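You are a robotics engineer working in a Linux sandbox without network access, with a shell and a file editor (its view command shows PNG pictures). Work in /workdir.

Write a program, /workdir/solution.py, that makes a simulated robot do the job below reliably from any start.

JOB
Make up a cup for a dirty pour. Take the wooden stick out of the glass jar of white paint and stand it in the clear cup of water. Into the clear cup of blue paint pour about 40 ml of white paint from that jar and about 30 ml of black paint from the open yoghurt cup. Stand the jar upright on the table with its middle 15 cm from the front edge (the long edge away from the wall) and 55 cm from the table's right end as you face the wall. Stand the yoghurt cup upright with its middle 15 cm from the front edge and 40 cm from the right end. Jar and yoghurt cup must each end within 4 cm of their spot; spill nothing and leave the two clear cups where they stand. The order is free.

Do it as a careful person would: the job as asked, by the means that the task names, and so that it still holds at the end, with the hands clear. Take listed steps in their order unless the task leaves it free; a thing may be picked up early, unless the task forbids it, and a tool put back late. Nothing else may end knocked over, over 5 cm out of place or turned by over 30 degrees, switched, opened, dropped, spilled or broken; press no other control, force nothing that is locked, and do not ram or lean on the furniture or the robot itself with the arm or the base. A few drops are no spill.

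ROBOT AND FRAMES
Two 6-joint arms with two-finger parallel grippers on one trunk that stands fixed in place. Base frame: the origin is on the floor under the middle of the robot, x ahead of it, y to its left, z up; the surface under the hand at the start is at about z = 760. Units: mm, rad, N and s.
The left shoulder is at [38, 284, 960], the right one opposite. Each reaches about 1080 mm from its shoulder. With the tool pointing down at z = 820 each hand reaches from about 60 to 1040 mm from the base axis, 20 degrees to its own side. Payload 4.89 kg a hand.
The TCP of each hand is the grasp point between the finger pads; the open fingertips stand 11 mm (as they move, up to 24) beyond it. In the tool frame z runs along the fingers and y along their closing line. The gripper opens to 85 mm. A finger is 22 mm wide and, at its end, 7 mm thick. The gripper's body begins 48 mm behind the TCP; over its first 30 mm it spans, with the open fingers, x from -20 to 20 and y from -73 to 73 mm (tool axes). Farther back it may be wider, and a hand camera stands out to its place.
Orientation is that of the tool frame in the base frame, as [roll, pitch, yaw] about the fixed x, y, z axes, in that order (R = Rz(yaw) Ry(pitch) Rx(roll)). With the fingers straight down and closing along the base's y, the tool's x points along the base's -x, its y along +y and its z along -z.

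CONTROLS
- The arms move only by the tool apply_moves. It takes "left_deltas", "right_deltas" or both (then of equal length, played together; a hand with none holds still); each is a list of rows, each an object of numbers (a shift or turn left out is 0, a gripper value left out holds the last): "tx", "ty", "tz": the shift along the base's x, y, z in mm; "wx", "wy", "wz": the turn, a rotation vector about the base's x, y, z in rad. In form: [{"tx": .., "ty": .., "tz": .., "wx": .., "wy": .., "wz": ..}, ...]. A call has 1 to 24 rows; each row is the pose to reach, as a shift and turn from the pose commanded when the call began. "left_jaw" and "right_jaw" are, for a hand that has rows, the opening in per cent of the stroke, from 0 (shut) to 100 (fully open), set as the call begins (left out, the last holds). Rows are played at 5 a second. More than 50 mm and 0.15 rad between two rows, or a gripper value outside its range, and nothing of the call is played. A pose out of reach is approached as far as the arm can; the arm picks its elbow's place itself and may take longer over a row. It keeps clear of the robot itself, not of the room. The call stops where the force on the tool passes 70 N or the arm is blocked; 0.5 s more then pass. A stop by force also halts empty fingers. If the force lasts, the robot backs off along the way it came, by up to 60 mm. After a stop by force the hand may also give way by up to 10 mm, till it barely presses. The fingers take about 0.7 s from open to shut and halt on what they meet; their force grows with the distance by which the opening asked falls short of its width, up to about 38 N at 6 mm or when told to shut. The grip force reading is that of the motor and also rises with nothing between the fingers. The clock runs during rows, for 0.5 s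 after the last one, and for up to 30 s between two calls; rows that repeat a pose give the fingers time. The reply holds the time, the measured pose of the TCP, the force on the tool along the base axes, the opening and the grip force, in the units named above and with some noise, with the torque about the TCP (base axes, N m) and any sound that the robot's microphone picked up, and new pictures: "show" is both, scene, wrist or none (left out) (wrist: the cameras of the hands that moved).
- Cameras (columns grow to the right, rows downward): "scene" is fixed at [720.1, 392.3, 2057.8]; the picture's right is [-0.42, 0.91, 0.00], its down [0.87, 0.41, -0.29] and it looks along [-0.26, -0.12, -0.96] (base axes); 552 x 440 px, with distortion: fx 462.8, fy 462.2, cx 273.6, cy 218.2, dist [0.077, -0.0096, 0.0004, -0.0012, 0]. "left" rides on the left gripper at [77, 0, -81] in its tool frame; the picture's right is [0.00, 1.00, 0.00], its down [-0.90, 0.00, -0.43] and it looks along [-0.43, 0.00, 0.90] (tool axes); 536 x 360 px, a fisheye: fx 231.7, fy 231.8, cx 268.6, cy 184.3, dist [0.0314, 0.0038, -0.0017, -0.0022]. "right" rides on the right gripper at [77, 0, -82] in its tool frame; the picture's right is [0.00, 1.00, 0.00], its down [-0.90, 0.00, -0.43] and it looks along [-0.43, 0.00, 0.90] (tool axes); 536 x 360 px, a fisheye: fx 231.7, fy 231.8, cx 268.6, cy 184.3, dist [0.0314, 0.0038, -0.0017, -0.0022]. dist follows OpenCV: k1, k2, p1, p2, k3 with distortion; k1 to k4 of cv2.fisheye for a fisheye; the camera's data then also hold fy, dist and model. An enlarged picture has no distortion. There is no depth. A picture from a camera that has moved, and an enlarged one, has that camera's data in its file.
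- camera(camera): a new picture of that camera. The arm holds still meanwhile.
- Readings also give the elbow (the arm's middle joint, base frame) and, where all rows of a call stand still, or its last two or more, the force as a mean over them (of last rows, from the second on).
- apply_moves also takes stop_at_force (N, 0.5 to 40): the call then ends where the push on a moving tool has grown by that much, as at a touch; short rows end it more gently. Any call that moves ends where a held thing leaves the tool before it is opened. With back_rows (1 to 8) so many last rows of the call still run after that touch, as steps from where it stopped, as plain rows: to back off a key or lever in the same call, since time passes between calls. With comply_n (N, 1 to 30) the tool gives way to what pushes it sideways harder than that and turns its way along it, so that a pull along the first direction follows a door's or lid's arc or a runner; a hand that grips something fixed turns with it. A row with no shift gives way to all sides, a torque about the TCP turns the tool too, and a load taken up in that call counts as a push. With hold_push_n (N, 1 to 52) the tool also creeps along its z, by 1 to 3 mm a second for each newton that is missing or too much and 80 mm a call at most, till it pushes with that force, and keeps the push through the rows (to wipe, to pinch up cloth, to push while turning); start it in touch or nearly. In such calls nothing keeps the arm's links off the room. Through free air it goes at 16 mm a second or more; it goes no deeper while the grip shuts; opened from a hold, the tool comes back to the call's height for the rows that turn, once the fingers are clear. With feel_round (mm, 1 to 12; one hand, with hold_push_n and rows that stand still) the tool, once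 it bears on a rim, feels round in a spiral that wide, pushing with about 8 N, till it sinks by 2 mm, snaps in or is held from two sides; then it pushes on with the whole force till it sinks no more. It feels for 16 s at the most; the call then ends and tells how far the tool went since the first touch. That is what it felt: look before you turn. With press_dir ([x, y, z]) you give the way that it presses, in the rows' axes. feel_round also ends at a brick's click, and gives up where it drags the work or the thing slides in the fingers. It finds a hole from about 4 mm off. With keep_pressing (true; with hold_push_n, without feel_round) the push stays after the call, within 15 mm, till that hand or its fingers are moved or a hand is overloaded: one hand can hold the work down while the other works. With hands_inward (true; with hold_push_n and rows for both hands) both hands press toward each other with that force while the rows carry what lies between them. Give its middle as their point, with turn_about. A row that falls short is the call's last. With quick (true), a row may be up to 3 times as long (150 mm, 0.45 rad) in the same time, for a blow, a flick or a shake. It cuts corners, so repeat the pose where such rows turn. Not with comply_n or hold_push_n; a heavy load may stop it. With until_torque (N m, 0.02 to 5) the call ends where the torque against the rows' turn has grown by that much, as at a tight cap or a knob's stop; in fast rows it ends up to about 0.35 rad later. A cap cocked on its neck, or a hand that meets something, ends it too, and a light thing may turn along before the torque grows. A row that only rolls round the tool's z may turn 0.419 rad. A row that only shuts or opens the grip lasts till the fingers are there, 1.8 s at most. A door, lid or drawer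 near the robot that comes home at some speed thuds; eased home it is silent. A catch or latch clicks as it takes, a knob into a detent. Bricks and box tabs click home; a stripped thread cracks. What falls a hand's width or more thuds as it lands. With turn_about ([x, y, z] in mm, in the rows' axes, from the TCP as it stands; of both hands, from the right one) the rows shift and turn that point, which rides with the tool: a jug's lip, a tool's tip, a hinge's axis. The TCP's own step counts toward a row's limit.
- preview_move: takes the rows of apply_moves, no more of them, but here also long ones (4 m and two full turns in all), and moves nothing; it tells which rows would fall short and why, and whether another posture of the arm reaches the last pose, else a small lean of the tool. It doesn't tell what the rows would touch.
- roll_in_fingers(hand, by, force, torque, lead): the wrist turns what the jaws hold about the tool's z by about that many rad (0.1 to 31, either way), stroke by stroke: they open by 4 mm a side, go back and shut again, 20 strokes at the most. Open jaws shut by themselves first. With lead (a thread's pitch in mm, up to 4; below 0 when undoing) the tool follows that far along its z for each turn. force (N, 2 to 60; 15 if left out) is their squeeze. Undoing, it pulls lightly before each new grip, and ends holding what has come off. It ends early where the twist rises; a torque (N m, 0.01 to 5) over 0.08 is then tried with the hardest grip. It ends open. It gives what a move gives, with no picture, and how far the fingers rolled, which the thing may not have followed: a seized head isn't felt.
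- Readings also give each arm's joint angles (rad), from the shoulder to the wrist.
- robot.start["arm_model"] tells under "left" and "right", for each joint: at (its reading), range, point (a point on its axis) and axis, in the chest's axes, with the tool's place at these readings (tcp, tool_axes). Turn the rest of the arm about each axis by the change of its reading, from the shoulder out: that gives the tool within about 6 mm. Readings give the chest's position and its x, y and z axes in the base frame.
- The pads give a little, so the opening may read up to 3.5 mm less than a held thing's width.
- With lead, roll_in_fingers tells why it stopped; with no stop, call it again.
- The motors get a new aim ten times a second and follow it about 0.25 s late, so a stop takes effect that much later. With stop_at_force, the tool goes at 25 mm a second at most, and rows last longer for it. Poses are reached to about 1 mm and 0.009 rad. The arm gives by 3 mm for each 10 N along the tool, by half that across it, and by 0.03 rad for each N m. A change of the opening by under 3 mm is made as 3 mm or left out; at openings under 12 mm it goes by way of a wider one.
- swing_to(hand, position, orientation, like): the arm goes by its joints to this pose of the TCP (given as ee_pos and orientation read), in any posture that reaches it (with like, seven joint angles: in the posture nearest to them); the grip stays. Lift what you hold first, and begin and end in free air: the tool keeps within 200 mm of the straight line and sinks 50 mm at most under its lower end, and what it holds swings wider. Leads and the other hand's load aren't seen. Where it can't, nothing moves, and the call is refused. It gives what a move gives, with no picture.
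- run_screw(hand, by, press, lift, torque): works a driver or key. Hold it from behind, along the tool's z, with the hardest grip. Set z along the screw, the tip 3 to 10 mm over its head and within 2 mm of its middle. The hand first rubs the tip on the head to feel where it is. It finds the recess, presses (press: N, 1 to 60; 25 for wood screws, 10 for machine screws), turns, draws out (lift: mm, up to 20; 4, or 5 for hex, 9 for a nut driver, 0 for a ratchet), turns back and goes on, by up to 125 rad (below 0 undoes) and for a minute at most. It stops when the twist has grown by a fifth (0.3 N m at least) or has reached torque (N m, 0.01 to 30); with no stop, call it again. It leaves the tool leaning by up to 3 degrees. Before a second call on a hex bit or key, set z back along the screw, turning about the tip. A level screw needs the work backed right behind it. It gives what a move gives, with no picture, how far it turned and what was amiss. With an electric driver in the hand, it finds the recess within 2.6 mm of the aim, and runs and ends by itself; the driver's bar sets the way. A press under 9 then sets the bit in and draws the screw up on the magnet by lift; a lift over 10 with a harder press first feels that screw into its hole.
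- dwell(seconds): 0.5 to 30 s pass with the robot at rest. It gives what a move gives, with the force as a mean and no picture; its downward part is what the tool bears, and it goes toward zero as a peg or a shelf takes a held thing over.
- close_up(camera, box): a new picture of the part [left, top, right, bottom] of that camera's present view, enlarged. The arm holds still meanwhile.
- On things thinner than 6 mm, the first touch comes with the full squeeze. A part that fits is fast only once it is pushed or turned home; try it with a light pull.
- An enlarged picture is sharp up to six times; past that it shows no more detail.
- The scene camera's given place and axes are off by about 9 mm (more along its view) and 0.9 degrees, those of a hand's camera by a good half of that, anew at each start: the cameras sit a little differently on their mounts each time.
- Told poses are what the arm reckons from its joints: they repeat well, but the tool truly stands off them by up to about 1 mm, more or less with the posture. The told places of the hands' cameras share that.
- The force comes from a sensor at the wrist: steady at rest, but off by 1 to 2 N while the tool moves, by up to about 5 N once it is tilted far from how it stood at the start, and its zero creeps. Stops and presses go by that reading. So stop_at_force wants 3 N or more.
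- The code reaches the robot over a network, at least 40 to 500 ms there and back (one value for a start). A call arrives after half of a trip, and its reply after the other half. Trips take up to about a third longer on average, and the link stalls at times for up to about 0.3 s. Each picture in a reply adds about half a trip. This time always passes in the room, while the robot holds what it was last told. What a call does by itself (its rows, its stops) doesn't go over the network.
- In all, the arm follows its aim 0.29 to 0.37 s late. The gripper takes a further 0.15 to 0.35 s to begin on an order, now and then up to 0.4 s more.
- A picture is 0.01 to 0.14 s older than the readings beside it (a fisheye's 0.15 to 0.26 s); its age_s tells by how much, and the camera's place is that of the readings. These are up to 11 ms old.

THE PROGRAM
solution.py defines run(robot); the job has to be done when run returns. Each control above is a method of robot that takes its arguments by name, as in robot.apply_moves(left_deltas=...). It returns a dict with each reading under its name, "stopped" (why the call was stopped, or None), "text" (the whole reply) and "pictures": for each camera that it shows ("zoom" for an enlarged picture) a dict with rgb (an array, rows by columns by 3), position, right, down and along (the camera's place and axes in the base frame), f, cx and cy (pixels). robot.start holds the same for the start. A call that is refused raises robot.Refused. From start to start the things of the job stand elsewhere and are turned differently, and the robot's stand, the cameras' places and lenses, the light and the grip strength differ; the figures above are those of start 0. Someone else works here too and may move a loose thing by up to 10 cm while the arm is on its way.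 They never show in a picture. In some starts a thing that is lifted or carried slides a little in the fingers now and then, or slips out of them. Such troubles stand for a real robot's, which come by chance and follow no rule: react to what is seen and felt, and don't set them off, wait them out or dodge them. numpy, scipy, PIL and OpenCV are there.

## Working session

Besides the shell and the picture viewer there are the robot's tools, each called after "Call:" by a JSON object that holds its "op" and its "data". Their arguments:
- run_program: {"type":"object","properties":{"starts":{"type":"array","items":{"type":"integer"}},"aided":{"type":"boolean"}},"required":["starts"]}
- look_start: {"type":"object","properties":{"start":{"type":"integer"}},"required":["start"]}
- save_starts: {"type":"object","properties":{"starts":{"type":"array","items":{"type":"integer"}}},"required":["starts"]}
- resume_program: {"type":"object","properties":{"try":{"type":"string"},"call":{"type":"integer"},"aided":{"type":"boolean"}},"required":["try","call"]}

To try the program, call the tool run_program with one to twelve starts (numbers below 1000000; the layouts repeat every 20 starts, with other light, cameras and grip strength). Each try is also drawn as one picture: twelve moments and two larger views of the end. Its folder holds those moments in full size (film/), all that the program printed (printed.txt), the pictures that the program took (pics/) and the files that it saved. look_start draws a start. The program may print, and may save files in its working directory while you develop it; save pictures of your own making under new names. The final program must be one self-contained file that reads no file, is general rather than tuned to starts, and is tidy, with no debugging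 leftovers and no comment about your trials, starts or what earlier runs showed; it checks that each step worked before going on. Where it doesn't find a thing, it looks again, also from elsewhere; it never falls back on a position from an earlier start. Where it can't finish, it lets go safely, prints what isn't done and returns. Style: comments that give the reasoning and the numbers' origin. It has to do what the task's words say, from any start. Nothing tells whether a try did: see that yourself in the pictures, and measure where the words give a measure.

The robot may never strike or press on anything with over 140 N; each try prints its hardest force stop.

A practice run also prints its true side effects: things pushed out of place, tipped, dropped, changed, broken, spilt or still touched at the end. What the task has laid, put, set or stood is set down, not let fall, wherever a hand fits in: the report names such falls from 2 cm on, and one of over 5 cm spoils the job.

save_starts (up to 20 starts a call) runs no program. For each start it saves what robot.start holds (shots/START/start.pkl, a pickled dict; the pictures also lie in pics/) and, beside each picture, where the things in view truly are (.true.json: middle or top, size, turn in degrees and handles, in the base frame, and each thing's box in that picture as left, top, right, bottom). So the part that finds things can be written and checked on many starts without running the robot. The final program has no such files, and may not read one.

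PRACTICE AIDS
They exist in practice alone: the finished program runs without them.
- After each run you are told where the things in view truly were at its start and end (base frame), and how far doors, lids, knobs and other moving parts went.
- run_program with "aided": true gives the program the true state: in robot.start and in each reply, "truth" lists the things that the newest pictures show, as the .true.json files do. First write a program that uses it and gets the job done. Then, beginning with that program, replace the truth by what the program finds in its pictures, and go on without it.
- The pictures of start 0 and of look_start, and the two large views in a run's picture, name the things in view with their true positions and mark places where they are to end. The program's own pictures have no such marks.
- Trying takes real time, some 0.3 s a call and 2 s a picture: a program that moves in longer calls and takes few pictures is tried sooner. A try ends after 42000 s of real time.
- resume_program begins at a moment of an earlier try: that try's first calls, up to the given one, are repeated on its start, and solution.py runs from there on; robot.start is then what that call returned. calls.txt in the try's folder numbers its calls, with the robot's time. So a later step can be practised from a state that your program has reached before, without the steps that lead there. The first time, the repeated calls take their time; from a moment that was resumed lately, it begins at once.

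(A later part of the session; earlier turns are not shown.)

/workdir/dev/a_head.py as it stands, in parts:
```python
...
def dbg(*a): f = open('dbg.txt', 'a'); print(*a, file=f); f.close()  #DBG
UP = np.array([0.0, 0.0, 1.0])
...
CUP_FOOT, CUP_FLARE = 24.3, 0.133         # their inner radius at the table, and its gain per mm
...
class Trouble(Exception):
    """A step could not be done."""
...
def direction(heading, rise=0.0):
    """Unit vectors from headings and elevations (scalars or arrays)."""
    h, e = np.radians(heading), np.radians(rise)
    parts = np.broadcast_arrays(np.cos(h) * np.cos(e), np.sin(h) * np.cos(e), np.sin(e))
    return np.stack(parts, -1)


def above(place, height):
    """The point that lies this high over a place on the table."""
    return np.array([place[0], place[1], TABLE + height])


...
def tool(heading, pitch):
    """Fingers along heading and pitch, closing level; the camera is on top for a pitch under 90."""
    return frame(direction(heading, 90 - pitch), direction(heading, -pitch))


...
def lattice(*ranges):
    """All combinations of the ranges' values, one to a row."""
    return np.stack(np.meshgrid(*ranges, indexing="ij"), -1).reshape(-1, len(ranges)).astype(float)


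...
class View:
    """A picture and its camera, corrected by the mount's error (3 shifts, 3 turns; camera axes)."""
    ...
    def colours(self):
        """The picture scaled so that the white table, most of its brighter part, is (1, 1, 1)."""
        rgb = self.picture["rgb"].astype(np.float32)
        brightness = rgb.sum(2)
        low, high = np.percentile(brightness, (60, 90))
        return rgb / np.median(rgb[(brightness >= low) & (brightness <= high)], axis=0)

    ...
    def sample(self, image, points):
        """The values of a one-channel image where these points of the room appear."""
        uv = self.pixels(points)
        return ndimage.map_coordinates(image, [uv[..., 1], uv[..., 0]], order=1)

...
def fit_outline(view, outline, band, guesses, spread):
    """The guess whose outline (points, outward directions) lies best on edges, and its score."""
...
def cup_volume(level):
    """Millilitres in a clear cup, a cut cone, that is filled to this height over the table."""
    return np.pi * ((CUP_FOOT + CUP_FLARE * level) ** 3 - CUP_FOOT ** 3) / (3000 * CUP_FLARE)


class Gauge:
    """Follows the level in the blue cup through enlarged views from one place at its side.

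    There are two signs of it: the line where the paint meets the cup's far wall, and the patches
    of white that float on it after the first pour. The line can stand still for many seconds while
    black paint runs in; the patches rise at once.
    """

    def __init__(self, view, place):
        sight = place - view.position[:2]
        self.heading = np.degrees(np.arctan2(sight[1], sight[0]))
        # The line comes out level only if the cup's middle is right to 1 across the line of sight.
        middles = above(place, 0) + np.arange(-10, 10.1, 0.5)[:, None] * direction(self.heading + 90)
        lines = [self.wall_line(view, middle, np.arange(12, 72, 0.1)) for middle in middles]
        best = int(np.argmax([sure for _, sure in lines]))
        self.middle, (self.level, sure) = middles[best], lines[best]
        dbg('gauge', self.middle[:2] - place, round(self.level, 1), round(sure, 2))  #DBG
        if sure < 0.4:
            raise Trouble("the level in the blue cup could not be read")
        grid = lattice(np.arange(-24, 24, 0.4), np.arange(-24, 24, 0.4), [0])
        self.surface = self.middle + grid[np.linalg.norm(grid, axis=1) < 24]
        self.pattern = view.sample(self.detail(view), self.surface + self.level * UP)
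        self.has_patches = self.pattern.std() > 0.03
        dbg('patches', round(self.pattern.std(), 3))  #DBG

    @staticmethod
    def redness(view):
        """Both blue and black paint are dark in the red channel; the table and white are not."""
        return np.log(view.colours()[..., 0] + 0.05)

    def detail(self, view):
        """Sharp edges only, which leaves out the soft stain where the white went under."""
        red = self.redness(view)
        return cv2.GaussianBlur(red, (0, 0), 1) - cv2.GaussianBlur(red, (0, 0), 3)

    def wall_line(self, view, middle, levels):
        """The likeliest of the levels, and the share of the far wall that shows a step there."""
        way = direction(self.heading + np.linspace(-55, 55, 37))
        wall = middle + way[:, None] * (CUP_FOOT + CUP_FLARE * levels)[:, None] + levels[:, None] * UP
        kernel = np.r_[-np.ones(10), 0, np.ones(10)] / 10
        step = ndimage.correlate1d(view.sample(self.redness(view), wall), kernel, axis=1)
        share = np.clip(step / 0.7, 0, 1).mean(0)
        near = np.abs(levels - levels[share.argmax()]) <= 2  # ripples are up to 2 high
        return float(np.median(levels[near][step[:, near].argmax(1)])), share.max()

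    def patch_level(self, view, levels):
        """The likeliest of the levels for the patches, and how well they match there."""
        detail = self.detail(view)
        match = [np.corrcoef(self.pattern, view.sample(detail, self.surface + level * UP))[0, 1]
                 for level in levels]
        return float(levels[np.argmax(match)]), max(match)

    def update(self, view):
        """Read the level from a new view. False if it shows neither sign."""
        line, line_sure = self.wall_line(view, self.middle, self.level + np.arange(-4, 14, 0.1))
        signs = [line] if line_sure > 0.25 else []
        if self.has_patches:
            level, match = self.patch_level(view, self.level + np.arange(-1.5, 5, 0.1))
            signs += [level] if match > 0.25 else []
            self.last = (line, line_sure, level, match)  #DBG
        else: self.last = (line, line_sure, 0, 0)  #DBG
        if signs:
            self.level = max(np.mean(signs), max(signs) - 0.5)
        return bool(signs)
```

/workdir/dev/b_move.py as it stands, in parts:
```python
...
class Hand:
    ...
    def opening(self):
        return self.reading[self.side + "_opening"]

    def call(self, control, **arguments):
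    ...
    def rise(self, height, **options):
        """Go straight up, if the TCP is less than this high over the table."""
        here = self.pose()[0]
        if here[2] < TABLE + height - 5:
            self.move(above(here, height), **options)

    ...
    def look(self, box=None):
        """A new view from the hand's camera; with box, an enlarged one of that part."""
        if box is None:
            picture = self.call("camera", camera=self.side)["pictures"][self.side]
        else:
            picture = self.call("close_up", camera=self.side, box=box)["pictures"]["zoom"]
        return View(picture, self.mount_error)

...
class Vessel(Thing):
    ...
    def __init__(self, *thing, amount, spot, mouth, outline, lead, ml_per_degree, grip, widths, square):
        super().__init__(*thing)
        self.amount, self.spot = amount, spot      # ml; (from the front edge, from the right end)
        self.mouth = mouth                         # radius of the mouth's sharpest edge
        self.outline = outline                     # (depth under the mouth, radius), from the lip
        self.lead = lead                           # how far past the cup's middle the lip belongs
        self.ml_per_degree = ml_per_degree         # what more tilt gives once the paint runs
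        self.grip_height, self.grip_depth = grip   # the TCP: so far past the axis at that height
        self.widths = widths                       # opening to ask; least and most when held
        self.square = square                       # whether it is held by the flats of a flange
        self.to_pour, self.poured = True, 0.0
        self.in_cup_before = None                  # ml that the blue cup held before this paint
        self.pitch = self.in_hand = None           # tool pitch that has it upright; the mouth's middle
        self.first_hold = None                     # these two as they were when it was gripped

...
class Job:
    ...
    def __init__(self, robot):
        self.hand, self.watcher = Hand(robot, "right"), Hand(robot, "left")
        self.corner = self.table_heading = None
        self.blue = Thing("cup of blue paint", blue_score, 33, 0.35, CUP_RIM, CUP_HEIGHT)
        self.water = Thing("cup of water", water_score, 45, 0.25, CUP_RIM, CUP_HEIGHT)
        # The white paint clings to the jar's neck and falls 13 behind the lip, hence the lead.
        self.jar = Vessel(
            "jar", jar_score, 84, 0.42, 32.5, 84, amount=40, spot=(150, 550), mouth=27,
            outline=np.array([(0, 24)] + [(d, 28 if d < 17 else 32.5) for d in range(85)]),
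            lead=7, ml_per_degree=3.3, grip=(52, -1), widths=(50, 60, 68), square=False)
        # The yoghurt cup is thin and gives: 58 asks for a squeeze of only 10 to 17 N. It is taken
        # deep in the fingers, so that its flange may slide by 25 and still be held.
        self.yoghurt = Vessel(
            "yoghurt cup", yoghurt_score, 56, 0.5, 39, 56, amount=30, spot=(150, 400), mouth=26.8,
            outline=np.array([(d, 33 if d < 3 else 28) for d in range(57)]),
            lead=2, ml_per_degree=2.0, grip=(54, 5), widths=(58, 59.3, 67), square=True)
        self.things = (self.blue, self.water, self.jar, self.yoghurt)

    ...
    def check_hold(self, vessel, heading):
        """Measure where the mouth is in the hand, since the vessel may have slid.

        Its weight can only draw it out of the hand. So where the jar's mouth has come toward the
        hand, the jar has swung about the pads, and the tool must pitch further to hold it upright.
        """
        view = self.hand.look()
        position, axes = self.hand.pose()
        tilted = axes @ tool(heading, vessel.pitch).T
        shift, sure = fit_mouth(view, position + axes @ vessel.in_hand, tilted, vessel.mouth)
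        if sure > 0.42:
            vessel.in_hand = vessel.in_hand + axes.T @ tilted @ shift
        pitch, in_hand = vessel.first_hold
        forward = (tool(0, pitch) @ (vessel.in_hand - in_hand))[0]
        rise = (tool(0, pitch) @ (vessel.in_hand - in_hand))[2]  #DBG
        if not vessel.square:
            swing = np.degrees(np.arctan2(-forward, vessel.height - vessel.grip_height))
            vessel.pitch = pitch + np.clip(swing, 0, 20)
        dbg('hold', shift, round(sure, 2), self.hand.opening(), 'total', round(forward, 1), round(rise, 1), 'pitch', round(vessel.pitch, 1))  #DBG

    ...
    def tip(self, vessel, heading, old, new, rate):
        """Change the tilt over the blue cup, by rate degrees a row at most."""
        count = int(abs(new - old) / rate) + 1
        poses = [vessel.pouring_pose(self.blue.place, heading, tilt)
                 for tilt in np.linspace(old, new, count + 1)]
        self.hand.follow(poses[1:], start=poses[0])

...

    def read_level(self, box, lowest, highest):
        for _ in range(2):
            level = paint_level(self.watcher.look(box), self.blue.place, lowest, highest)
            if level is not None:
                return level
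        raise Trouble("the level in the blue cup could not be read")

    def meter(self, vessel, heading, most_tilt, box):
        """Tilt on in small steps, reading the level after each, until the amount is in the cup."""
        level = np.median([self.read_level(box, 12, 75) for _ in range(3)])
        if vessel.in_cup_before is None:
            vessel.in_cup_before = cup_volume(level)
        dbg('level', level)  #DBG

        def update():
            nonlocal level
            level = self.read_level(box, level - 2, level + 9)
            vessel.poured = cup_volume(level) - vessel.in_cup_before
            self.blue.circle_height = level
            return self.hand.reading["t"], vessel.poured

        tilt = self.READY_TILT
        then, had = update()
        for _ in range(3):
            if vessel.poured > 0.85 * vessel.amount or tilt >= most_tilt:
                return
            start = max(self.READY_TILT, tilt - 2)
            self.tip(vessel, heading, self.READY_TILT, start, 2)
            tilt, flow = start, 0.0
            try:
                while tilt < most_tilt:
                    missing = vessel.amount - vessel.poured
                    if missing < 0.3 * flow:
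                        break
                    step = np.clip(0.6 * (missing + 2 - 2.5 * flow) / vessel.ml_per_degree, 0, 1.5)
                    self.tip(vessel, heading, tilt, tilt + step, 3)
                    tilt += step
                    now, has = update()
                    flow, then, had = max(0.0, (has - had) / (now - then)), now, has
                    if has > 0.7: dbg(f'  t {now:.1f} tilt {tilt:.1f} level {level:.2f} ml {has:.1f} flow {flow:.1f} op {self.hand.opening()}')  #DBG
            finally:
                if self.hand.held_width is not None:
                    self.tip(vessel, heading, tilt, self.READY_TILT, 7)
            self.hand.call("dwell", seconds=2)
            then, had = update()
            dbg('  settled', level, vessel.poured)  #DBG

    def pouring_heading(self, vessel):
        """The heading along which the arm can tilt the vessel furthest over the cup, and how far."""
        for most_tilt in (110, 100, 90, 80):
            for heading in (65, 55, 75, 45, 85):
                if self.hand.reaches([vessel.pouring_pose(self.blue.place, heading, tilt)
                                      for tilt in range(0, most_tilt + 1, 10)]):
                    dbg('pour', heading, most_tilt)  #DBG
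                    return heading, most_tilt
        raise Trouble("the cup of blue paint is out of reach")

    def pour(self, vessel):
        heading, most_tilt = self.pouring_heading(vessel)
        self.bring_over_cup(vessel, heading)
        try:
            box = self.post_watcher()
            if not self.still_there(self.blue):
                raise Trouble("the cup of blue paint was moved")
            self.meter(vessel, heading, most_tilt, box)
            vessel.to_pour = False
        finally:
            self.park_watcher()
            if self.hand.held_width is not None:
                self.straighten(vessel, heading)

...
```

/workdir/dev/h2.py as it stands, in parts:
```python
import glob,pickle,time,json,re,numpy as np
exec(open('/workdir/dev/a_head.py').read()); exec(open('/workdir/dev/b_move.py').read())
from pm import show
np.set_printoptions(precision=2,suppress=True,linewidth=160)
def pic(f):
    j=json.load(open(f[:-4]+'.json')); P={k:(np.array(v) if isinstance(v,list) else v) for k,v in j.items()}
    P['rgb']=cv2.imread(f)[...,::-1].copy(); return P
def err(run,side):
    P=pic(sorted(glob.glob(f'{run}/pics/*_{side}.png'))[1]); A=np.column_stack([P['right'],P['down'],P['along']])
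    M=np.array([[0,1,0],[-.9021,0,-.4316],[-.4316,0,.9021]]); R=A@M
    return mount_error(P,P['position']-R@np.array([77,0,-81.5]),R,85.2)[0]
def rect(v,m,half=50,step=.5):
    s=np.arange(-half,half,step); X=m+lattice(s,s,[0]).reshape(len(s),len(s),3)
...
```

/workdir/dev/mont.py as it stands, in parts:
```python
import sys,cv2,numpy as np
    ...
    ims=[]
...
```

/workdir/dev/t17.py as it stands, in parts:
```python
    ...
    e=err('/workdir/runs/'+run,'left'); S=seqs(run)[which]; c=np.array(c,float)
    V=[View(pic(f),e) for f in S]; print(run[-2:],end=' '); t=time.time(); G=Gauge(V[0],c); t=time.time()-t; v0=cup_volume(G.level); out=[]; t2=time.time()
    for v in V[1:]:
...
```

```bash
cd /workdir/dev; python3 - <<'EOF'
s=open('a_head.py').read()
i=s.index('class Gauge:')
s=s[:i]+'''class Gauge:
    """Follows the level in the blue cup through enlarged views from one place at its side.

    There are two signs of it: the line where the paint meets the cup's far wall, and the patches
    that float on it once white has been poured in. The line can stand still for many seconds while
    black paint runs in; the patches rise at once.
    """

    def __init__(self, view, place, has_patches):
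        sight = place - view.position[:2]
        self.heading = np.degrees(np.arctan2(sight[1], sight[0]))
        # The line comes out level only if the cup's middle is right to 1 across the line of sight.
        middles = above(place, 0) + np.arange(-10, 10.1, 0.5)[:, None] * direction(self.heading + 90)
        lines = [self.wall_line(view, middle, np.arange(12, 72, 0.1)) for middle in middles]
        best = int(np.argmax([sure for _, sure in lines]))
        self.middle, (self.level, sure) = middles[best], lines[best]
        dbg('gauge', self.middle[:2] - place, round(self.level, 1), round(sure, 2))  #DBG
        if sure < 0.35:
            raise Trouble("the level in the blue cup could not be read")
        self.has_patches = has_patches
        grid = lattice(np.arange(-24, 24, 0.4), np.arange(-24, 24, 0.4), [0])
        self.surface = self.middle + grid[np.linalg.norm(grid, axis=1) < 24]
        self.pattern = view.sample(self.detail(view), self.surface + self.level * UP)
        # Only what shows against dark paint counts: the bright wall behind it does not rise.
        ground = ndimage.grey_opening(cv2.GaussianBlur(self.redness(view), (0, 0), 1), size=(17, 17))
        self.dark = np.clip((-0.35 - ground) / 0.25, 0, 1)
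        self.weight = view.sample(self.dark, self.surface + self.level * UP)

    @staticmethod
    def redness(view):
        """Both blue and black paint are dark in the red channel; the table and white are not."""
        return np.log(view.colours()[..., 0] + 0.05)

    def detail(self, view):
        """Sharp edges only, which leaves out the soft stain where the white went under."""
        red = self.redness(view)
        return cv2.GaussianBlur(red, (0, 0), 1) - cv2.GaussianBlur(red, (0, 0), 3)

    def wall_line(self, view, middle, levels):
        """The likeliest of the levels, and the share of the far wall that shows a step there."""
        way = direction(self.heading + np.linspace(-55, 55, 37))
        wall = middle + way[:, None] * (CUP_FOOT + CUP_FLARE * levels)[:, None] + levels[:, None] * UP
        kernel = np.r_[-np.ones(10), 0, np.ones(10)] / 10
        step = ndimage.correlate1d(view.sample(self.redness(view), wall), kernel, axis=1)
        share = np.clip(step / 0.7, 0, 1).mean(0)
        near = np.abs(levels - levels[share.argmax()]) <= 2  # ripples are up to 2 high
        return float(np.median(levels[near][step[:, near].argmax(1)])), share.max()

    def patch_level(self, view, levels):
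        """The likeliest of the levels for the patches, and their weighted correlation there."""
        surfaces = self.surface + levels[:, None, None] * UP
        seen = view.sample(self.detail(view), surfaces)
        weight = self.weight * view.sample(self.dark, surfaces)
        match = (weight * seen) @ self.pattern / np.sqrt(
            (weight * seen ** 2).sum(1) * (weight @ self.pattern ** 2) + 1e-9)
        return float(levels[match.argmax()]), match.max()

    def update(self, view):
        """Read the level from a new view. False if it shows neither sign.

        A true line shows on 0.4 of the wall or more and true patches match by 0.4 or more; false
        ones score about 0.2.
        """
        line, share = self.wall_line(view, self.middle, self.level + np.arange(-4, 12, 0.1))
        afloat, match = 0, 0
        if self.has_patches:
            afloat, match = self.patch_level(view, self.level + np.arange(-1.5, 7, 0.1))
        self.last = (line, share, afloat, match)  #DBG
        if match > 0.3:
            agreed = share > 0.3 and abs(line - afloat) < 2.5
            self.level = max((afloat + line) / 2, afloat - 0.5) if agreed else afloat - 0.3
        elif share > 0.3 and line > self.level - 2.5:
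            self.level = line
        else:
            return False
        return True
'''
open('a_head.py','w').write(s)
t=open('t17.py').read().replace('Gauge(V[0],c)','Gauge(V[0],c,which==1)')
open('t17.py','w').write(t)
EOF
python3 t17.py 10
```

```text
12 0.7s 0.21s
    2[1:5 4:5] 7[6:7 8:5] 9[7:8 11:5] 12[11:6 13:5] 14[12:6 15:7] 15[15:8 15:5] 19[18:6 19:6] 20[19:8 22:5] 23[21:6 24:6] 23[22:9 24:6] 26[25:7 27:4] 27[27:9 27:6] 26[27:8 25:7] 26[26:8 25:7]
13 0.6s 0.20s
    2[0:6 3:10] 5[0:6 6:9] 13[8:4 15:6] 14[14:6 15:8] 15[15:7 15:8] 18[17:7 19:8] 19[19:7 19:8] 20[19:7 22:8] 24[22:7 25:8] 24[23:6 25:8] 27[26:7 27:8] 27[26:7 28:9] 26[26:7 26:9] 26[26:7 26:9]
14 0.6s 0.22s
    2[3:5 0:7] 5[4:6 7:7] 8[6:6 9:7] 8[7:7 9:6] 12[11:7 14:5] 15[14:5 16:6] 17[15:7 19:6] 20[18:7 21:6] 21[22:7 21:5] 24[22:8 26:6] 24[23:5 25:6] 27[27:8 28:4] 27[27:8 28:6] 26[27:8 26:6] 26[27:7 26:6]
15 0.6s 0.21s
    3[0:6 4:7] 7[0:6 8:7] 10[0:6 11:6] 13[1:6 14:6] 19[18:6 20:8] 22[21:6 23:8] 22[22:8 23:6] 26[25:5 26:7] 26[26:8 26:8] 28[26:8 30:7] 29[29:7 30:7] 30[30:9 29:7] 32[30:7 33:8] 30[31:7 29:8] 30[30:7 29:8]
17 0.5s 0.21s
    2[0:8 3:10] 4[0:8 5:9] 7[-0:8 7:9] 10[-0:7 10:8] 10[0:6 11:8] 15[0:7 16:8] 17[43:1 18:7] 19[42:1 20:7] 26[25:7 27:8] 25[26:8 25:8]
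18 0.6s 0.22s
    1[0:7 2:10] 3[0:7 5:9] 3[0:7 5:9] 8[-0:7 9:8] 11[0:6 12:7] 14[1:6 15:7] 16[38:1 17:7] 16[38:1 17:7]
24 0.6s 0.22s
    4[-0:7 6:6] 9[-0:7 10:6] 11[-0:6 12:6] 16[1:3 17:5] 18[8:3 19:5] 22[19:8 24:8] 24[20:8 26:7] 24[22:6 25:7] 24[23:9 25:7] 27[24:8 29:6] 28[27:9 29:5] 32[27:8 33:5] 32[28:7 33:5] 33[28:6 35:4] 33[30:8 35:4] 33[32:6 34:4]
30 0.6s 0.23s
    5[0:7 6:9] 10[0:7 11:8] 13[0:6 14:8] 16[41:1 17:7] 19[39:1 19:7] 22[40:1 23:7] 24[39:2 25:5] 26[40:1 27:5] 29[40:1 30:5] 29[40:1 30:5] 33[40:1 34:6] 35[40:1 36:6] 41[39:7 42:5] 40[39:8 42:5]
12 0.6s 0.01s
    -3[-3:6] 4[4:6] 7[7:7] 11[11:6] 17[17:7] 22[22:6] 27[27:6] 28[28:7] 32[32:7] 32[32:6] 36[36:6] 36[36:5] 36[36:5]
13 0.6s 0.01s
    -3[-3:7] 4[4:7] 8[8:6] 12[12:5] 21[21:7] 25[25:5] 29[29:6] 32[32:7] 35[35:7] 36[36:5] 36[36:6] 36[36:6]
14 0.6s 0.01s
    4[4:6] 7[7:7] 13[13:5] 20[20:5] 24[24:7] 28[28:7] 32[32:6] 35[35:7] 36[36:6] 35[35:5] 35[35:5]
15 0.6s 0.01s
    3[3:7] 11[11:6] 19[19:6] 24[24:7] 28[28:8] 31[31:7] 28[28:6] 28[28:6] 28[28:6] 35[35:6] 35[35:7] 36[36:5] 36[36:5] 36[36:5]
17 0.5s 0.01s
    -3[-3:7] 0[0:6] 7[7:6] 10[10:7] 16[16:5] 23[23:5] 28[28:7] 31[31:7] 35[35:8] 38[38:7] 39[39:7]
18 0.5s 0.01s
    4[4:6] 7[7:5] 11[11:6] 20[20:6] 24[24:6] 28[28:6] 33[33:5] 34[34:6] 38[38:5] 38[38:6] 43[43:5]
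24 0.5s 0.01s
    -3[-3:7] 0[0:6] 4[4:6] 11[11:6] 15[15:4] 21[21:7] 28[28:7] 33[33:5] 36[36:6] 40[40:6] 43[43:6]
30 0.5s 0.01s
    4[4:6] 8[8:6] 10[10:6] 17[17:5] 21[21:7] 24[24:6] 28[28:6] 31[31:6] 34[34:7] 38[38:7] 41[41:7] 42[42:6]
```

```bash
cd /workdir; for r in runs/011_* runs/012_*; do echo $r; (cat $r/dbg.txt 2>/dev/null || cat $r/printed.txt) | grep -B4 settled | cut -c1-80; done
```

```text
runs/011_start12
  t 153.5 tilt 84.2 level 43.00 ml 30.7 flow 0.0 op 63.3 F [-1.3, 0.5, -3.2]
  t 154.6 tilt 85.7 level 45.10 ml 36.7 flow 5.5 op 63.3 F [-1.0, 0.8, -2.9]
  after (157.2, np.float64(40.73395163356322))
  after (158.4, np.float64(40.4421292944899))
  settled 46.200000000002014 39.85924841542257
--
  t 262.1 tilt 70.9 level 54.00 ml 22.6 flow 1.3 op 61.5 F [-0.7, 0.2, -1.2]
  t 263.2 tilt 72.2 level 55.00 ml 25.7 flow 2.8 op 61.5 F [-0.5, 0.9, -0.7]
  after (265.5, np.float64(27.005510564198303))
  after (267.0, np.float64(26.69058042641298))
  settled 55.300000000001404 26.69058042641315
runs/011_start13
  t 130.4 tilt 72.9 level 46.10 ml 31.5 flow 3.5 op 64.4 F [0.2, -0.5, -2.2]
  t 131.4 tilt 72.9 level 47.20 ml 34.8 flow 3.2 op 64.4 F [0.4, -0.5, -2.4]
  after (133.5, np.float64(35.93382804590691))
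  after (134.7, np.float64(35.344822547867224))
  settled 47.40000000000163 35.344822547867395
--
  t 225.7 tilt 63.0 level 55.20 ml 22.0 flow 0.7 op 61.4 F [-0.2, -0.4, -0.9]
  t 226.6 tilt 64.5 level 56.30 ml 25.4 flow 3.9 op 61.4 F [0.5, -0.6, -0.6]
  after (228.4, np.float64(25.761418388175997))
  after (229.5, np.float64(25.761418388176168))
  settled 56.40000000000127 25.761418388176338
runs/011_start14
  t 142.5 tilt 70.4 level 46.70 ml 33.6 flow 3.2 op 64.1 F [0.5, 0.3, -1.9]
  t 143.7 tilt 70.4 level 47.60 ml 36.2 flow 2.2 op 64.1 F [0.4, 0.1, -2.1]
  after (145.8, np.float64(38.2659586191684))
  after (147.1, np.float64(37.67336564467399))
  settled 48.000000000001556 37.37745400226295
--
  t 247.5 tilt 65.6 level 55.90 ml 23.6 flow 0.5 op 62.4 F [0.5, 0.7, -0.5]
  t 248.6 tilt 67.1 level 57.00 ml 27.1 flow 3.2 op 62.4 F [0.6, 1.1, -0.4]
  after (250.8, np.float64(27.080412453082076))
  after (252.1, np.float64(27.08041245308216))
  settled 57.00000000000127 27.08041245308233
runs/011_start15
  t 194.8 tilt 75.8 level 44.90 ml 32.2 flow 5.1 op 64.5 F [0.9, -0.7, -1.9]
  t 196.8 tilt 75.8 level 46.30 ml 36.3 flow 2.0 op 64.5 F [0.9, -0.4, -2.0]
  after (200.7, np.float64(33.3936164384436))
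  after (202.9, np.float64(32.81632167418819))
  settled 45.10000000000163 32.81632167418837
  t 214.2 tilt 74.9 level 45.30 ml 33.4 flow 0.1 op 64.5 F [1.0, -1.2, -2.0]
  t 216.2 tilt 76.0 level 47.70 ml 40.4 flow 3.5 op 64.5 F [0.9, -0.9, -2.7]
  after (220.3, np.float64(40.99101477899215))
  after (222.4, np.float64(41.28667000637034))
  settled 47.90000000000188 40.99101477899245
--
  t 364.2 tilt 61.8 level 57.20 ml 26.8 flow 0.7 op 61.5 F [0.2, -0.8, -1.3]
  t 366.1 tilt 62.2 level 57.90 ml 29.1 flow 1.2 op 61.5 F [0.6, -0.3, -0.8]
  after (369.8, np.float64(29.074969204924216))
  after (371.9, np.float64(29.074969204924386))
  settled 57.900000000001235 29.074969204924557
runs/012_start17
  t 145.8 tilt 71.6 level 43.00 ml 29.1 flow 4.2 op 64.3
  t 147.1 tilt 72.1 level 44.20 ml 32.6 flow 2.6 op 64.3
  t 148.3 tilt 72.6 level 45.30 ml 35.7 flow 2.6 op 64.3
  t 149.5 tilt 72.6 level 46.80 ml 40.1 flow 3.6 op 64.3
  settled 46.90000000000154 40.36814216987662
--
ready [-0.5 -0.8] 0.66
still cup of blue paint [ 0.1 -0. ] 0.65
level 47.199999999999875
  t 251.8 tilt 64.5 level 55.40 ml 25.0 flow 21.0 op 61.6
  settled 55.70000000000106 25.901993721643308
runs/012_start18
  t 144.8 tilt 69.8 level 44.50 ml 27.7 flow 3.1 op 64.4
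  t 146.1 tilt 71.0 level 46.70 ml 34.1 flow 4.9 op 64.4
  t 147.6 tilt 71.0 level 45.90 ml 31.7 flow 0.0 op 64.4
  t 148.8 tilt 72.5 level 48.20 ml 38.5 flow 5.6 op 64.4
  settled 49.7000000000015 42.96727545751277
runs/012_start24
  t 166.8 tilt 61.5 level 43.10 ml 28.4 flow 3.9 op 63.6
  t 168.6 tilt 62.2 level 44.60 ml 32.7 flow 2.4 op 63.6
  t 170.3 tilt 62.8 level 45.70 ml 35.8 flow 1.9 op 63.6
  t 172.0 tilt 63.1 level 47.00 ml 39.6 flow 2.2 op 63.6
  settled 48.00000000000125 42.57773074952878
--
  t 307.5 tilt 73.8 level 57.20 ml 27.4 flow 0.4 op 61.7
  t 309.2 tilt 74.9 level 57.20 ml 27.4 flow 0.0 op 61.7
  t 310.8 tilt 76.2 level 57.30 ml 27.7 flow 0.2 op 61.7
  t 312.5 tilt 77.4 level 57.90 ml 29.7 flow 1.1 op 61.7
  settled 58.50000000000155 31.60368567562263
runs/012_start30
  t 159.4 tilt 77.0 level 42.90 ml 31.9 flow 3.0 op 64.4
  t 160.8 tilt 77.4 level 44.00 ml 35.0 flow 2.2 op 64.4
  t 162.2 tilt 77.7 level 45.40 ml 39.1 flow 2.9 op 64.4
  t 163.6 tilt 77.7 level 46.20 ml 41.4 flow 1.7 op 64.4
  settled 46.60000000000173 42.553101379417484
```

```bash
cd /workdir/dev; cat > t20.py <<'EOF'
from h2 import *
import sys
M=np.array([[0,1,0],[-.9021,0,-.4316],[-.4316,0,.9021]])
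def toolpose(P):
    A=np.column_stack([P['right'],P['down'],P['along']]); R=A@M
    return P['position']-R@np.array([77,0,-81.5]),R
def fit4(view,middle,axes,rings):
    c=direction(np.arange(0,360,10))
    def outline(g):
        t=np.radians(g[:,3])[:,None]
        pts=[];outs=[]
        for depth,radius in rings:
            x=c[:,0]*np.cos(t); z=-c[:,0]*np.sin(t); y=c[:,1]+0*t
            o=np.stack([x,y,z],-1); ax=np.stack([np.sin(t),0*t,np.cos(t)],-1)
            pts.append(g[:,None,:3]+radius*o-depth*ax); outs.append(o)
        return middle+np.concatenate(pts,1)@axes.T, np.concatenate(outs,1)@axes.T
    gs=lattice(range(-12,13,2),range(-4,5,2),range(-16,7,2),range(-20,21,4))
    return fit_outline(view,outline,0.7,gs,(.7,.7,1.2,2))
for run in sys.argv[1:]:
    e=err(run,'right'); print(run)
    n=0
    for f in sorted(glob.glob(run+'/pics/*_right.png')):
        P=pic(f); pos,R=toolpose(P); pitch=np.degrees(np.arctan2(-R[2,2],R[2,0]))
        if abs(pitch-64.4)<1 or pos[2]>1000 or abs(R[2,1])>.05 or pitch>100: continue
        ax=R@tool(0,49).T
        mouth=pos+R@(tool(0,49).T@(np.array([0,0,32.])+1*tool(0,49)[:,2]))
        v=View(P,e); g,s=fit4(v,mouth,ax,[(0,27)])
        if s>.42 and s<.74: print('  ',f[-13:],round(pitch),round(pos[2]-760),g,round(s,2))
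EOF
python3 t20.py ../runs/011_start1[23] ../runs/012_start*
```

```text
../runs/011_start12
   062_right.png 49 54 [ 4.25  0.29 -1.63  7.35] 0.55
   070_right.png 49 183 [-0.11 -0.2  -2.48 -6.93] 0.59
   071_right.png 49 183 [-0.13 -0.2  -2.47 -7.06] 0.59
   076_right.png 79 159 [-2.47 -0.15 -5.02 -8.1 ] 0.63
   077_right.png 79 159 [-2.45 -0.14 -5.08 -7.9 ] 0.62
   189_right.png 48 189 [-3.46 -0.11 -6.1  -9.09] 0.63
   217_right.png 49 181 [ -5.1    3.66 -13.02 -22.74] 0.62
   218_right.png 49 181 [ -5.13   3.76 -12.75 -22.81] 0.62
   223_right.png 79 150 [ -5.73   1.08 -22.6  -16.47] 0.67
   224_right.png 79 150 [ -5.14   3.81 -12.7  -22.84] 0.62
   308_right.png 49 183 [ -5.51   3.63 -12.93 -24.12] 0.62
../runs/011_start13
   061_right.png 49 53 [ 2.78 -0.8  -0.08 -5.34] 0.55
   069_right.png 49 183 [ 4.25 -0.24 -0.84  2.95] 0.57
   070_right.png 49 183 [ 4.26 -0.25 -0.87  2.96] 0.57
   075_right.png 79 159 [ 3.44 -0.06 -0.63 -3.6 ] 0.54
   076_right.png 79 159 [ 3.47 -0.07 -0.61 -3.49] 0.54
   170_right.png 49 184 [  0.14  -0.07  -1.05 -17.37] 0.53
   199_right.png 49 181 [ -5.05   3.57 -12.23 -25.  ] 0.63
   200_right.png 49 181 [ -5.04   3.58 -12.25 -24.99] 0.63
   205_right.png 79 151 [ -5.02   1.47 -21.51 -16.75] 0.66
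   206_right.png 79 151 [ -4.99   1.4  -21.5  -16.69] 0.66
   284_right.png 49 183 [  0.74   4.2  -14.86  27.79] 0.61
../runs/012_start17
   062_right.png 49 53 [ 3.74  0.45 -1.36 24.26] 0.53
   069_right.png 49 183 [ 2.15  0.24 -0.93 17.52] 0.59
   070_right.png 49 183 [ 2.12  0.26 -0.93 17.3 ] 0.59
   075_right.png 80 168 [ 1.93  0.2  -1.04 15.8 ] 0.56
   076_right.png 80 168 [ 1.81  0.21 -1.12 15.04] 0.56
   082_right.png 80 168 [ 1.86  0.2  -1.09 15.44] 0.55
   165_right.png 50 184 [ 1.96  0.24 -1.06 16.48] 0.54
   195_right.png 42 181 [ -4.68   0.79 -23.96 -10.33] 0.7
   196_right.png 42 181 [ -4.35   1.05 -23.24 -10.34] 0.67
   201_right.png 72 164 [ -4.47   1.72 -21.29 -13.16] 0.65
   202_right.png 72 164 [ -4.65   1.36 -22.27 -12.78] 0.66
   207_right.png 72 163 [ -4.59   1.41 -22.05 -12.6 ] 0.66
   271_right.png 42 184 [ -3.56   3.69 -14.11 -18.41] 0.62
../runs/012_start18
   061_right.png 49 53 [-1.04 -1.14 -1.48  0.57] 0.54
   068_right.png 49 183 [ 1.07 -0.09 -0.85 14.55] 0.6
   069_right.png 49 183 [ 1.07 -0.1  -0.85 14.51] 0.6
   074_right.png 79 170 [-1.46 -0.02 -1.39 -2.55] 0.56
   075_right.png 79 169 [-1.6  -0.03 -1.27 -3.53] 0.56
   081_right.png 81 169 [-1.77 -0.18 -1.09 -4.7 ] 0.55
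   163_right.png 51 185 [ -4.33  -0.03   0.1  -16.54] 0.58
   192_right.png 49 181 [ -5.91   3.76 -13.05 -26.51] 0.63
   193_right.png 49 181 [ -5.89   3.77 -13.07 -26.37] 0.63
   198_right.png 79 165 [ -5.9    3.61 -13.84 -25.6 ] 0.62
   199_right.png 79 165 [ -5.86   3.51 -14.23 -24.97] 0.61
   204_right.png 79 165 [ -5.83   3.65 -13.7  -25.49] 0.62
   256_right.png 49 185 [ -2.97   4.35 -15.01 -12.41] 0.61
   284_right.png 49 181 [ -5.92   3.57 -12.55 -25.63] 0.64
   285_right.png 49 181 [ -6.     3.6  -12.48 -25.82] 0.64
   289_right.png 79 165 [ -5.98   3.62 -12.69 -25.76] 0.63
   290_right.png 79 165 [ -5.91   3.53 -12.81 -25.28] 0.63
   296_right.png 79 164 [ -5.92   3.56 -12.85 -25.47] 0.63
   305_right.png 49 186 [ -6.52   3.6  -12.88 -27.01] 0.64
   332_right.png 49 180 [ -6.11   3.68 -12.76 -25.17] 0.63
   333_right.png 49 180 [ -6.02   3.58 -12.83 -25.46] 0.63
   337_right.png 79 164 [ -6.05   3.62 -12.69 -25.92] 0.63
   338_right.png 79 164 [ -5.9    3.48 -13.   -25.13] 0.63
   343_right.png 79 164 [ -5.93   3.54 -12.75 -25.58] 0.63
   352_right.png 49 185 [ -6.55   3.54 -12.99 -27.07] 0.64
   379_right.png 49 181 [ -5.63   3.68 -13.02 -25.74] 0.64
   380_right.png 49 181 [ -5.64   3.71 -12.93 -25.9 ] 0.63
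   384_right.png 79 166 [ -5.67   3.69 -13.13 -25.74] 0.63
   385_right.png 79 166 [ -5.52   3.67 -13.02 -25.48] 0.63
   390_right.png 79 164 [ -5.39   1.03 -23.35 -15.69] 0.67
   399_right.png 49 185 [ -6.18   3.6  -13.26 -27.29] 0.64
   425_right.png 49 181 [ -6.13   3.53 -12.67 -25.19] 0.64
   426_right.png 49 181 [ -6.14   3.56 -12.62 -25.06] 0.63
   431_right.png 79 164 [ -6.28   0.52 -24.08 -15.12] 0.7
   432_right.png 79 164 [ -6.21   3.53 -12.84 -24.96] 0.63
   437_right.png 79 163 [ -6.14   3.52 -12.95 -24.85] 0.62
   445_right.png 49 184 [ -6.54   3.46 -12.89 -26.09] 0.64
   472_right.png 49 180 [ -5.41   3.72 -12.94 -26.07] 0.63
   473_right.png 49 181 [ -5.37   3.68 -13.07 -25.96] 0.63
   477_right.png 79 166 [ -5.37   3.64 -13.16 -25.69] 0.62
   478_right.png 79 166 [ -5.26   3.62 -13.16 -25.35] 0.63
   483_right.png 79 165 [ -5.32   3.68 -13.04 -25.81] 0.62
   535_right.png 49 185 [ -2.47   4.38 -14.5  -12.52] 0.61
../runs/012_start24
   071_right.png 49 53 [ 0.07 -0.5  -1.24  8.05] 0.59
   078_right.png 49 184 [ -6.07  -0.18  -0.47 -10.33] 0.66
   079_right.png 49 184 [ -6.06  -0.18  -0.49 -10.3 ] 0.66
   084_right.png 86 170 [-6.01 -0.14 -0.62 -9.78] 0.64
   085_right.png 86 170 [-6.   -0.15 -0.63 -9.59] 0.65
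   091_right.png 87 168 [-3.94 -0.16 -0.7   1.81] 0.63
   160_right.png 58 183 [ -8.71  -0.05  -2.82 -13.2 ] 0.6
   189_right.png 49 181 [ -1.21   4.45 -12.13  32.97] 0.65
   190_right.png 49 181 [ -1.23   4.47 -12.13  32.84] 0.66
   194_right.png 79 167 [ -1.25   4.53 -12.33  32.35] 0.63
   195_right.png 79 167 [ -1.33   4.9  -13.62  28.18] 0.62
   201_right.png 79 166 [ -1.2    4.57 -12.47  31.9 ] 0.64
   289_right.png 49 186 [ -2.75   4.24 -12.79   9.24] 0.63
../runs/012_start30
   063_right.png 49 53 [-0.1   0.46 -1.5   4.33] 0.58
   070_right.png 49 183 [-1.75  0.35 -0.84 -5.27] 0.61
   071_right.png 49 183 [-1.71  0.33 -0.88 -4.94] 0.61
   076_right.png 79 168 [-1.79  0.41 -1.04 -5.34] 0.56
   077_right.png 79 168 [-1.79  0.44 -1.02 -5.31] 0.56
   083_right.png 79 169 [-2.46  0.21 -0.74 -9.43] 0.57
   177_right.png 49 185 [ -4.53   0.18  -1.03 -17.1 ] 0.58
   204_right.png 49 181 [ -7.19   3.55 -12.07 -28.82] 0.62
   205_right.png 49 181 [ -7.12   3.43 -12.63 -28.37] 0.62
   210_right.png 79 165 [ -6.51   1.49 -22.04 -18.79] 0.66
   211_right.png 79 165 [ -6.29   1.09 -24.15 -16.16] 0.69
   216_right.png 79 164 [ -5.57   5.28  -7.17 -25.9 ] 0.61
   287_right.png 49 184 [ -3.33   4.4  -15.08  -5.15] 0.61
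```

```bash
cd /workdir/dev; python3 - <<'EOF'
s=open('b_move.py').read()
i=s.index('    def read_level(self'); j=s.index('    def pouring_heading(')
s=s[:i]+'''    def meter(self, vessel, heading, most_tilt, box):
        """Tilt on in small steps, reading the level after each, until the amount is in the cup.

        The paint is thick and lags: after a step it runs on for some 2.5 s. So a step asks for only
        0.6 of what will be missing then, and the vessel is tipped back 0.7 s of flow early.
        """
        gauge = Gauge(self.watcher.look(box), self.blue.place,
                      has_patches=vessel is self.yoghurt and self.jar.poured > 5)
        # Paint that has stood climbs the wall: it reads 0.8 higher than once something runs in.
        untouched = not (self.jar.poured or self.yoghurt.poured)
        before = cup_volume(gauge.level - 0.8 * untouched) - vessel.poured

        def read():
            if not any(gauge.update(self.watcher.look(box)) for _ in range(2)):
                dbg('  unreadable', np.round(gauge.last, 2))  #DBG
                return False
            self.blue.circle_height = gauge.level
            vessel.poured = cup_volume(gauge.level) - before
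            return True

        tilt = self.READY_TILT
        for _ in range(3):  # a pour that falls short is topped up
            if not read():
                raise Trouble("the level in the blue cup could not be read")
            if vessel.poured > 0.85 * vessel.amount or tilt >= most_tilt:
                return
            tilt, flow = max(self.READY_TILT, tilt - 2), 0.0
            self.tip(vessel, heading, self.READY_TILT, tilt, 2)
            try:
                while tilt < most_tilt and vessel.poured + 0.7 * flow < vessel.amount:
                    had, then = vessel.poured, self.hand.reading["t"]
                    missing = vessel.amount + 2 - had - 2.5 * flow  # 2 over, so as not to creep up
                    step = np.clip(0.6 * missing / vessel.ml_per_degree, 0, 1.5)
                    self.tip(vessel, heading, tilt, tilt + step, 3)
                    tilt += step
                    if not read():
                        break
                    flow = max(0.0, (vessel.poured - had) / (self.hand.reading["t"] - then))
                    if vessel.poured > 3: dbg(f'  t {self.hand.reading["t"]:.1f} tilt {tilt:.1f} ml {vessel.poured:.1f} flow {flow:.1f} op {self.hand.opening()}', np.round(gauge.last, 1))  #DBG
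            finally:
                if self.hand.held_width is not None:
                    self.tip(vessel, heading, tilt, self.READY_TILT, 7)
            self.hand.call("dwell", seconds=2)
        read()

'''+s[j:]
s=s.replace('''            self.meter(vessel, heading, most_tilt, box)
''','''            self.meter(vessel, heading, most_tilt, box)
            dbg('  settled', round(self.blue.circle_height, 1), round(vessel.poured, 1))  #DBG
''')
s=s.replace('''        self.in_cup_before = None                  # ml that the blue cup held before this paint
''','')
s=s.replace('lead=2, ml_per_degree=2.0','lead=9, ml_per_degree=2.0')
s=s.replace('''        Its weight can only draw it out of the hand. So where the jar's mouth has come toward the
        hand, the jar has swung about the pads, and the tool must pitch further to hold it upright.
''','''        Where the jar's mouth has come toward the hand, the jar has shifted or has swung about the
        pads; the picture doesn't tell which. Pitching the tool by half that swing leaves it within
        some 5 degrees of upright either way.
''')
s=s.replace('vessel.pitch = pitch + np.clip(swing, 0, 20)','vessel.pitch = pitch + np.clip(swing / 2, 0, 10)')
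open('b_move.py','w').write(s)
EOF
cd /workdir; python3 dev/mont.py 3 536 runs/012_start30/pics/{296,297,298,299,300,301}_right.png; ls runs/012_start30/pics | tail -32 | tr '\n' ' '
```

```text
279_zoom.json 279_zoom.png 287_right.json 287_right.png 296_right.json 296_right.png 298_right.json 298_right.png 300_right.json 300_right.png 302_right.json 302_right.png 304_right.json 304_right.png 307_right.json 307_right.png 309_right.json 309_right.png 311_right.json 311_right.png 313_right.json 313_right.png 315_right.json 315_right.png 317_right.json 317_right.png 320_right.json 320_right.png 322_right.json 322_right.png 324_right.json 324_right.png [ WARN:0@0.016] global loadsave.cpp:275 findDecoder imread_('runs/012_start30/pics/297_right.png'): can't open/read file: check file path/integrity
Traceback (most recent call last):
  File "/workdir/dev/mont.py", line 13, in <module>
    mont(sys.argv[3:],'/workdir/view/m.png',int(sys.argv[1]),int(sys.argv[2]))
    ~~~~^^^^^^^^^^^^^^^^^^^^^^^^^^^^^^^^^^^^^^^^^^^^^^^^^^^^^^^^^^^^^^^^^^^^^^
  File "/workdir/dev/mont.py", line 5, in mont
    im=cv2.imread(f); s=w/im.shape[1]
                          ^^^^^^^^
AttributeError: 'NoneType' object has no attribute 'shape'
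```

View /workdir/view/m.png

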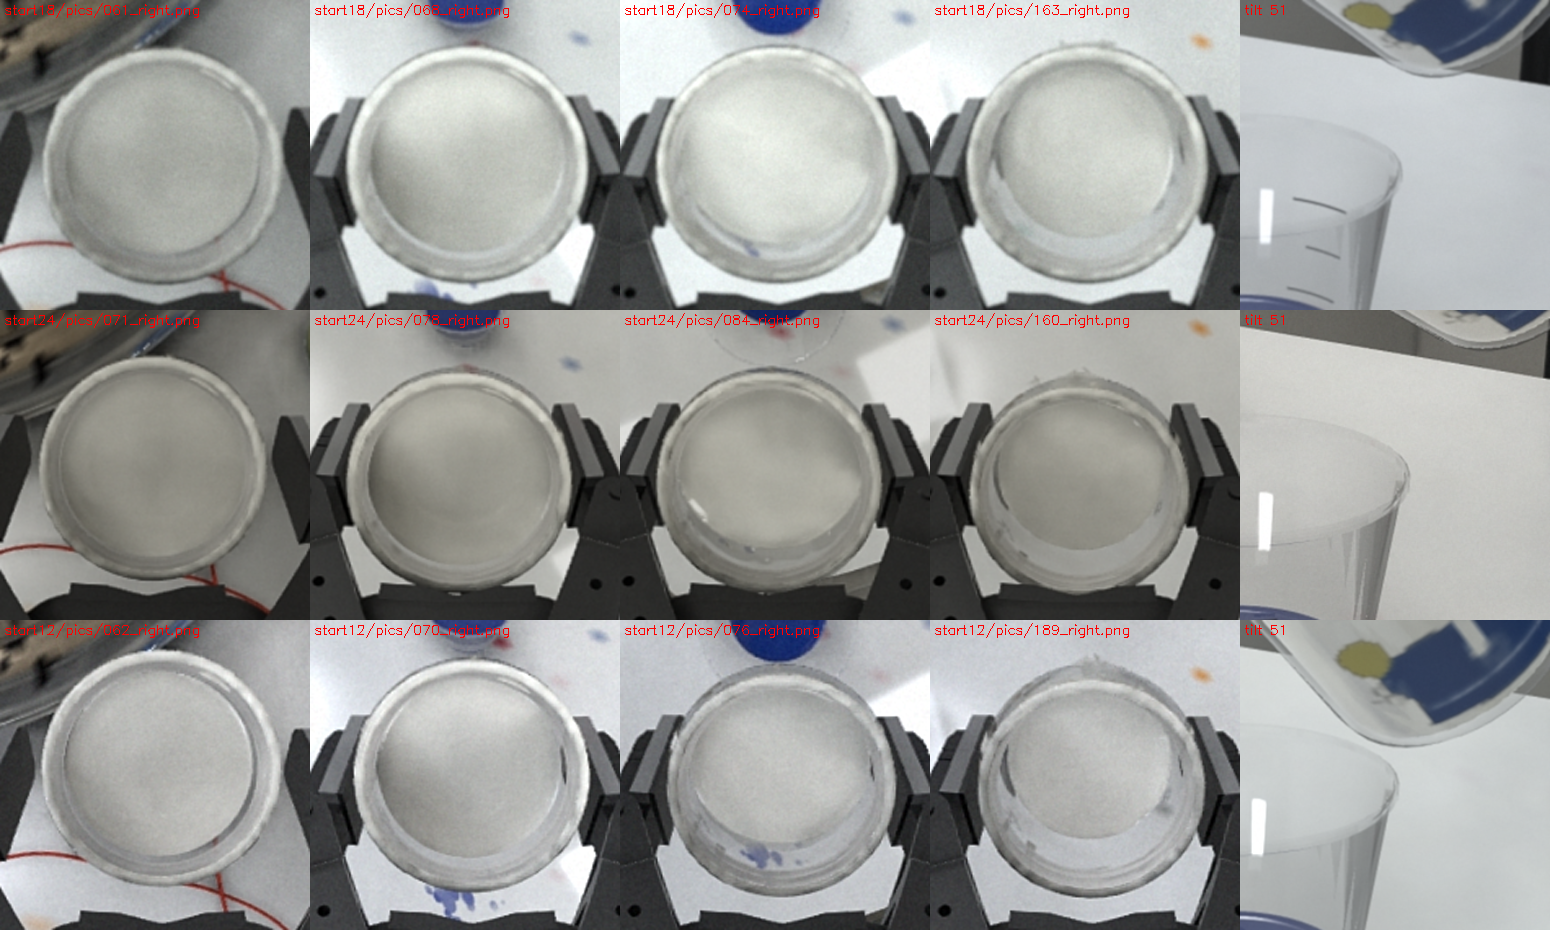

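```bash
cd /workdir; python3 dev/mont.py 2 640 runs/012_start30/pics/{296,298,300,302}_right.png
```

```text
(no output)
```

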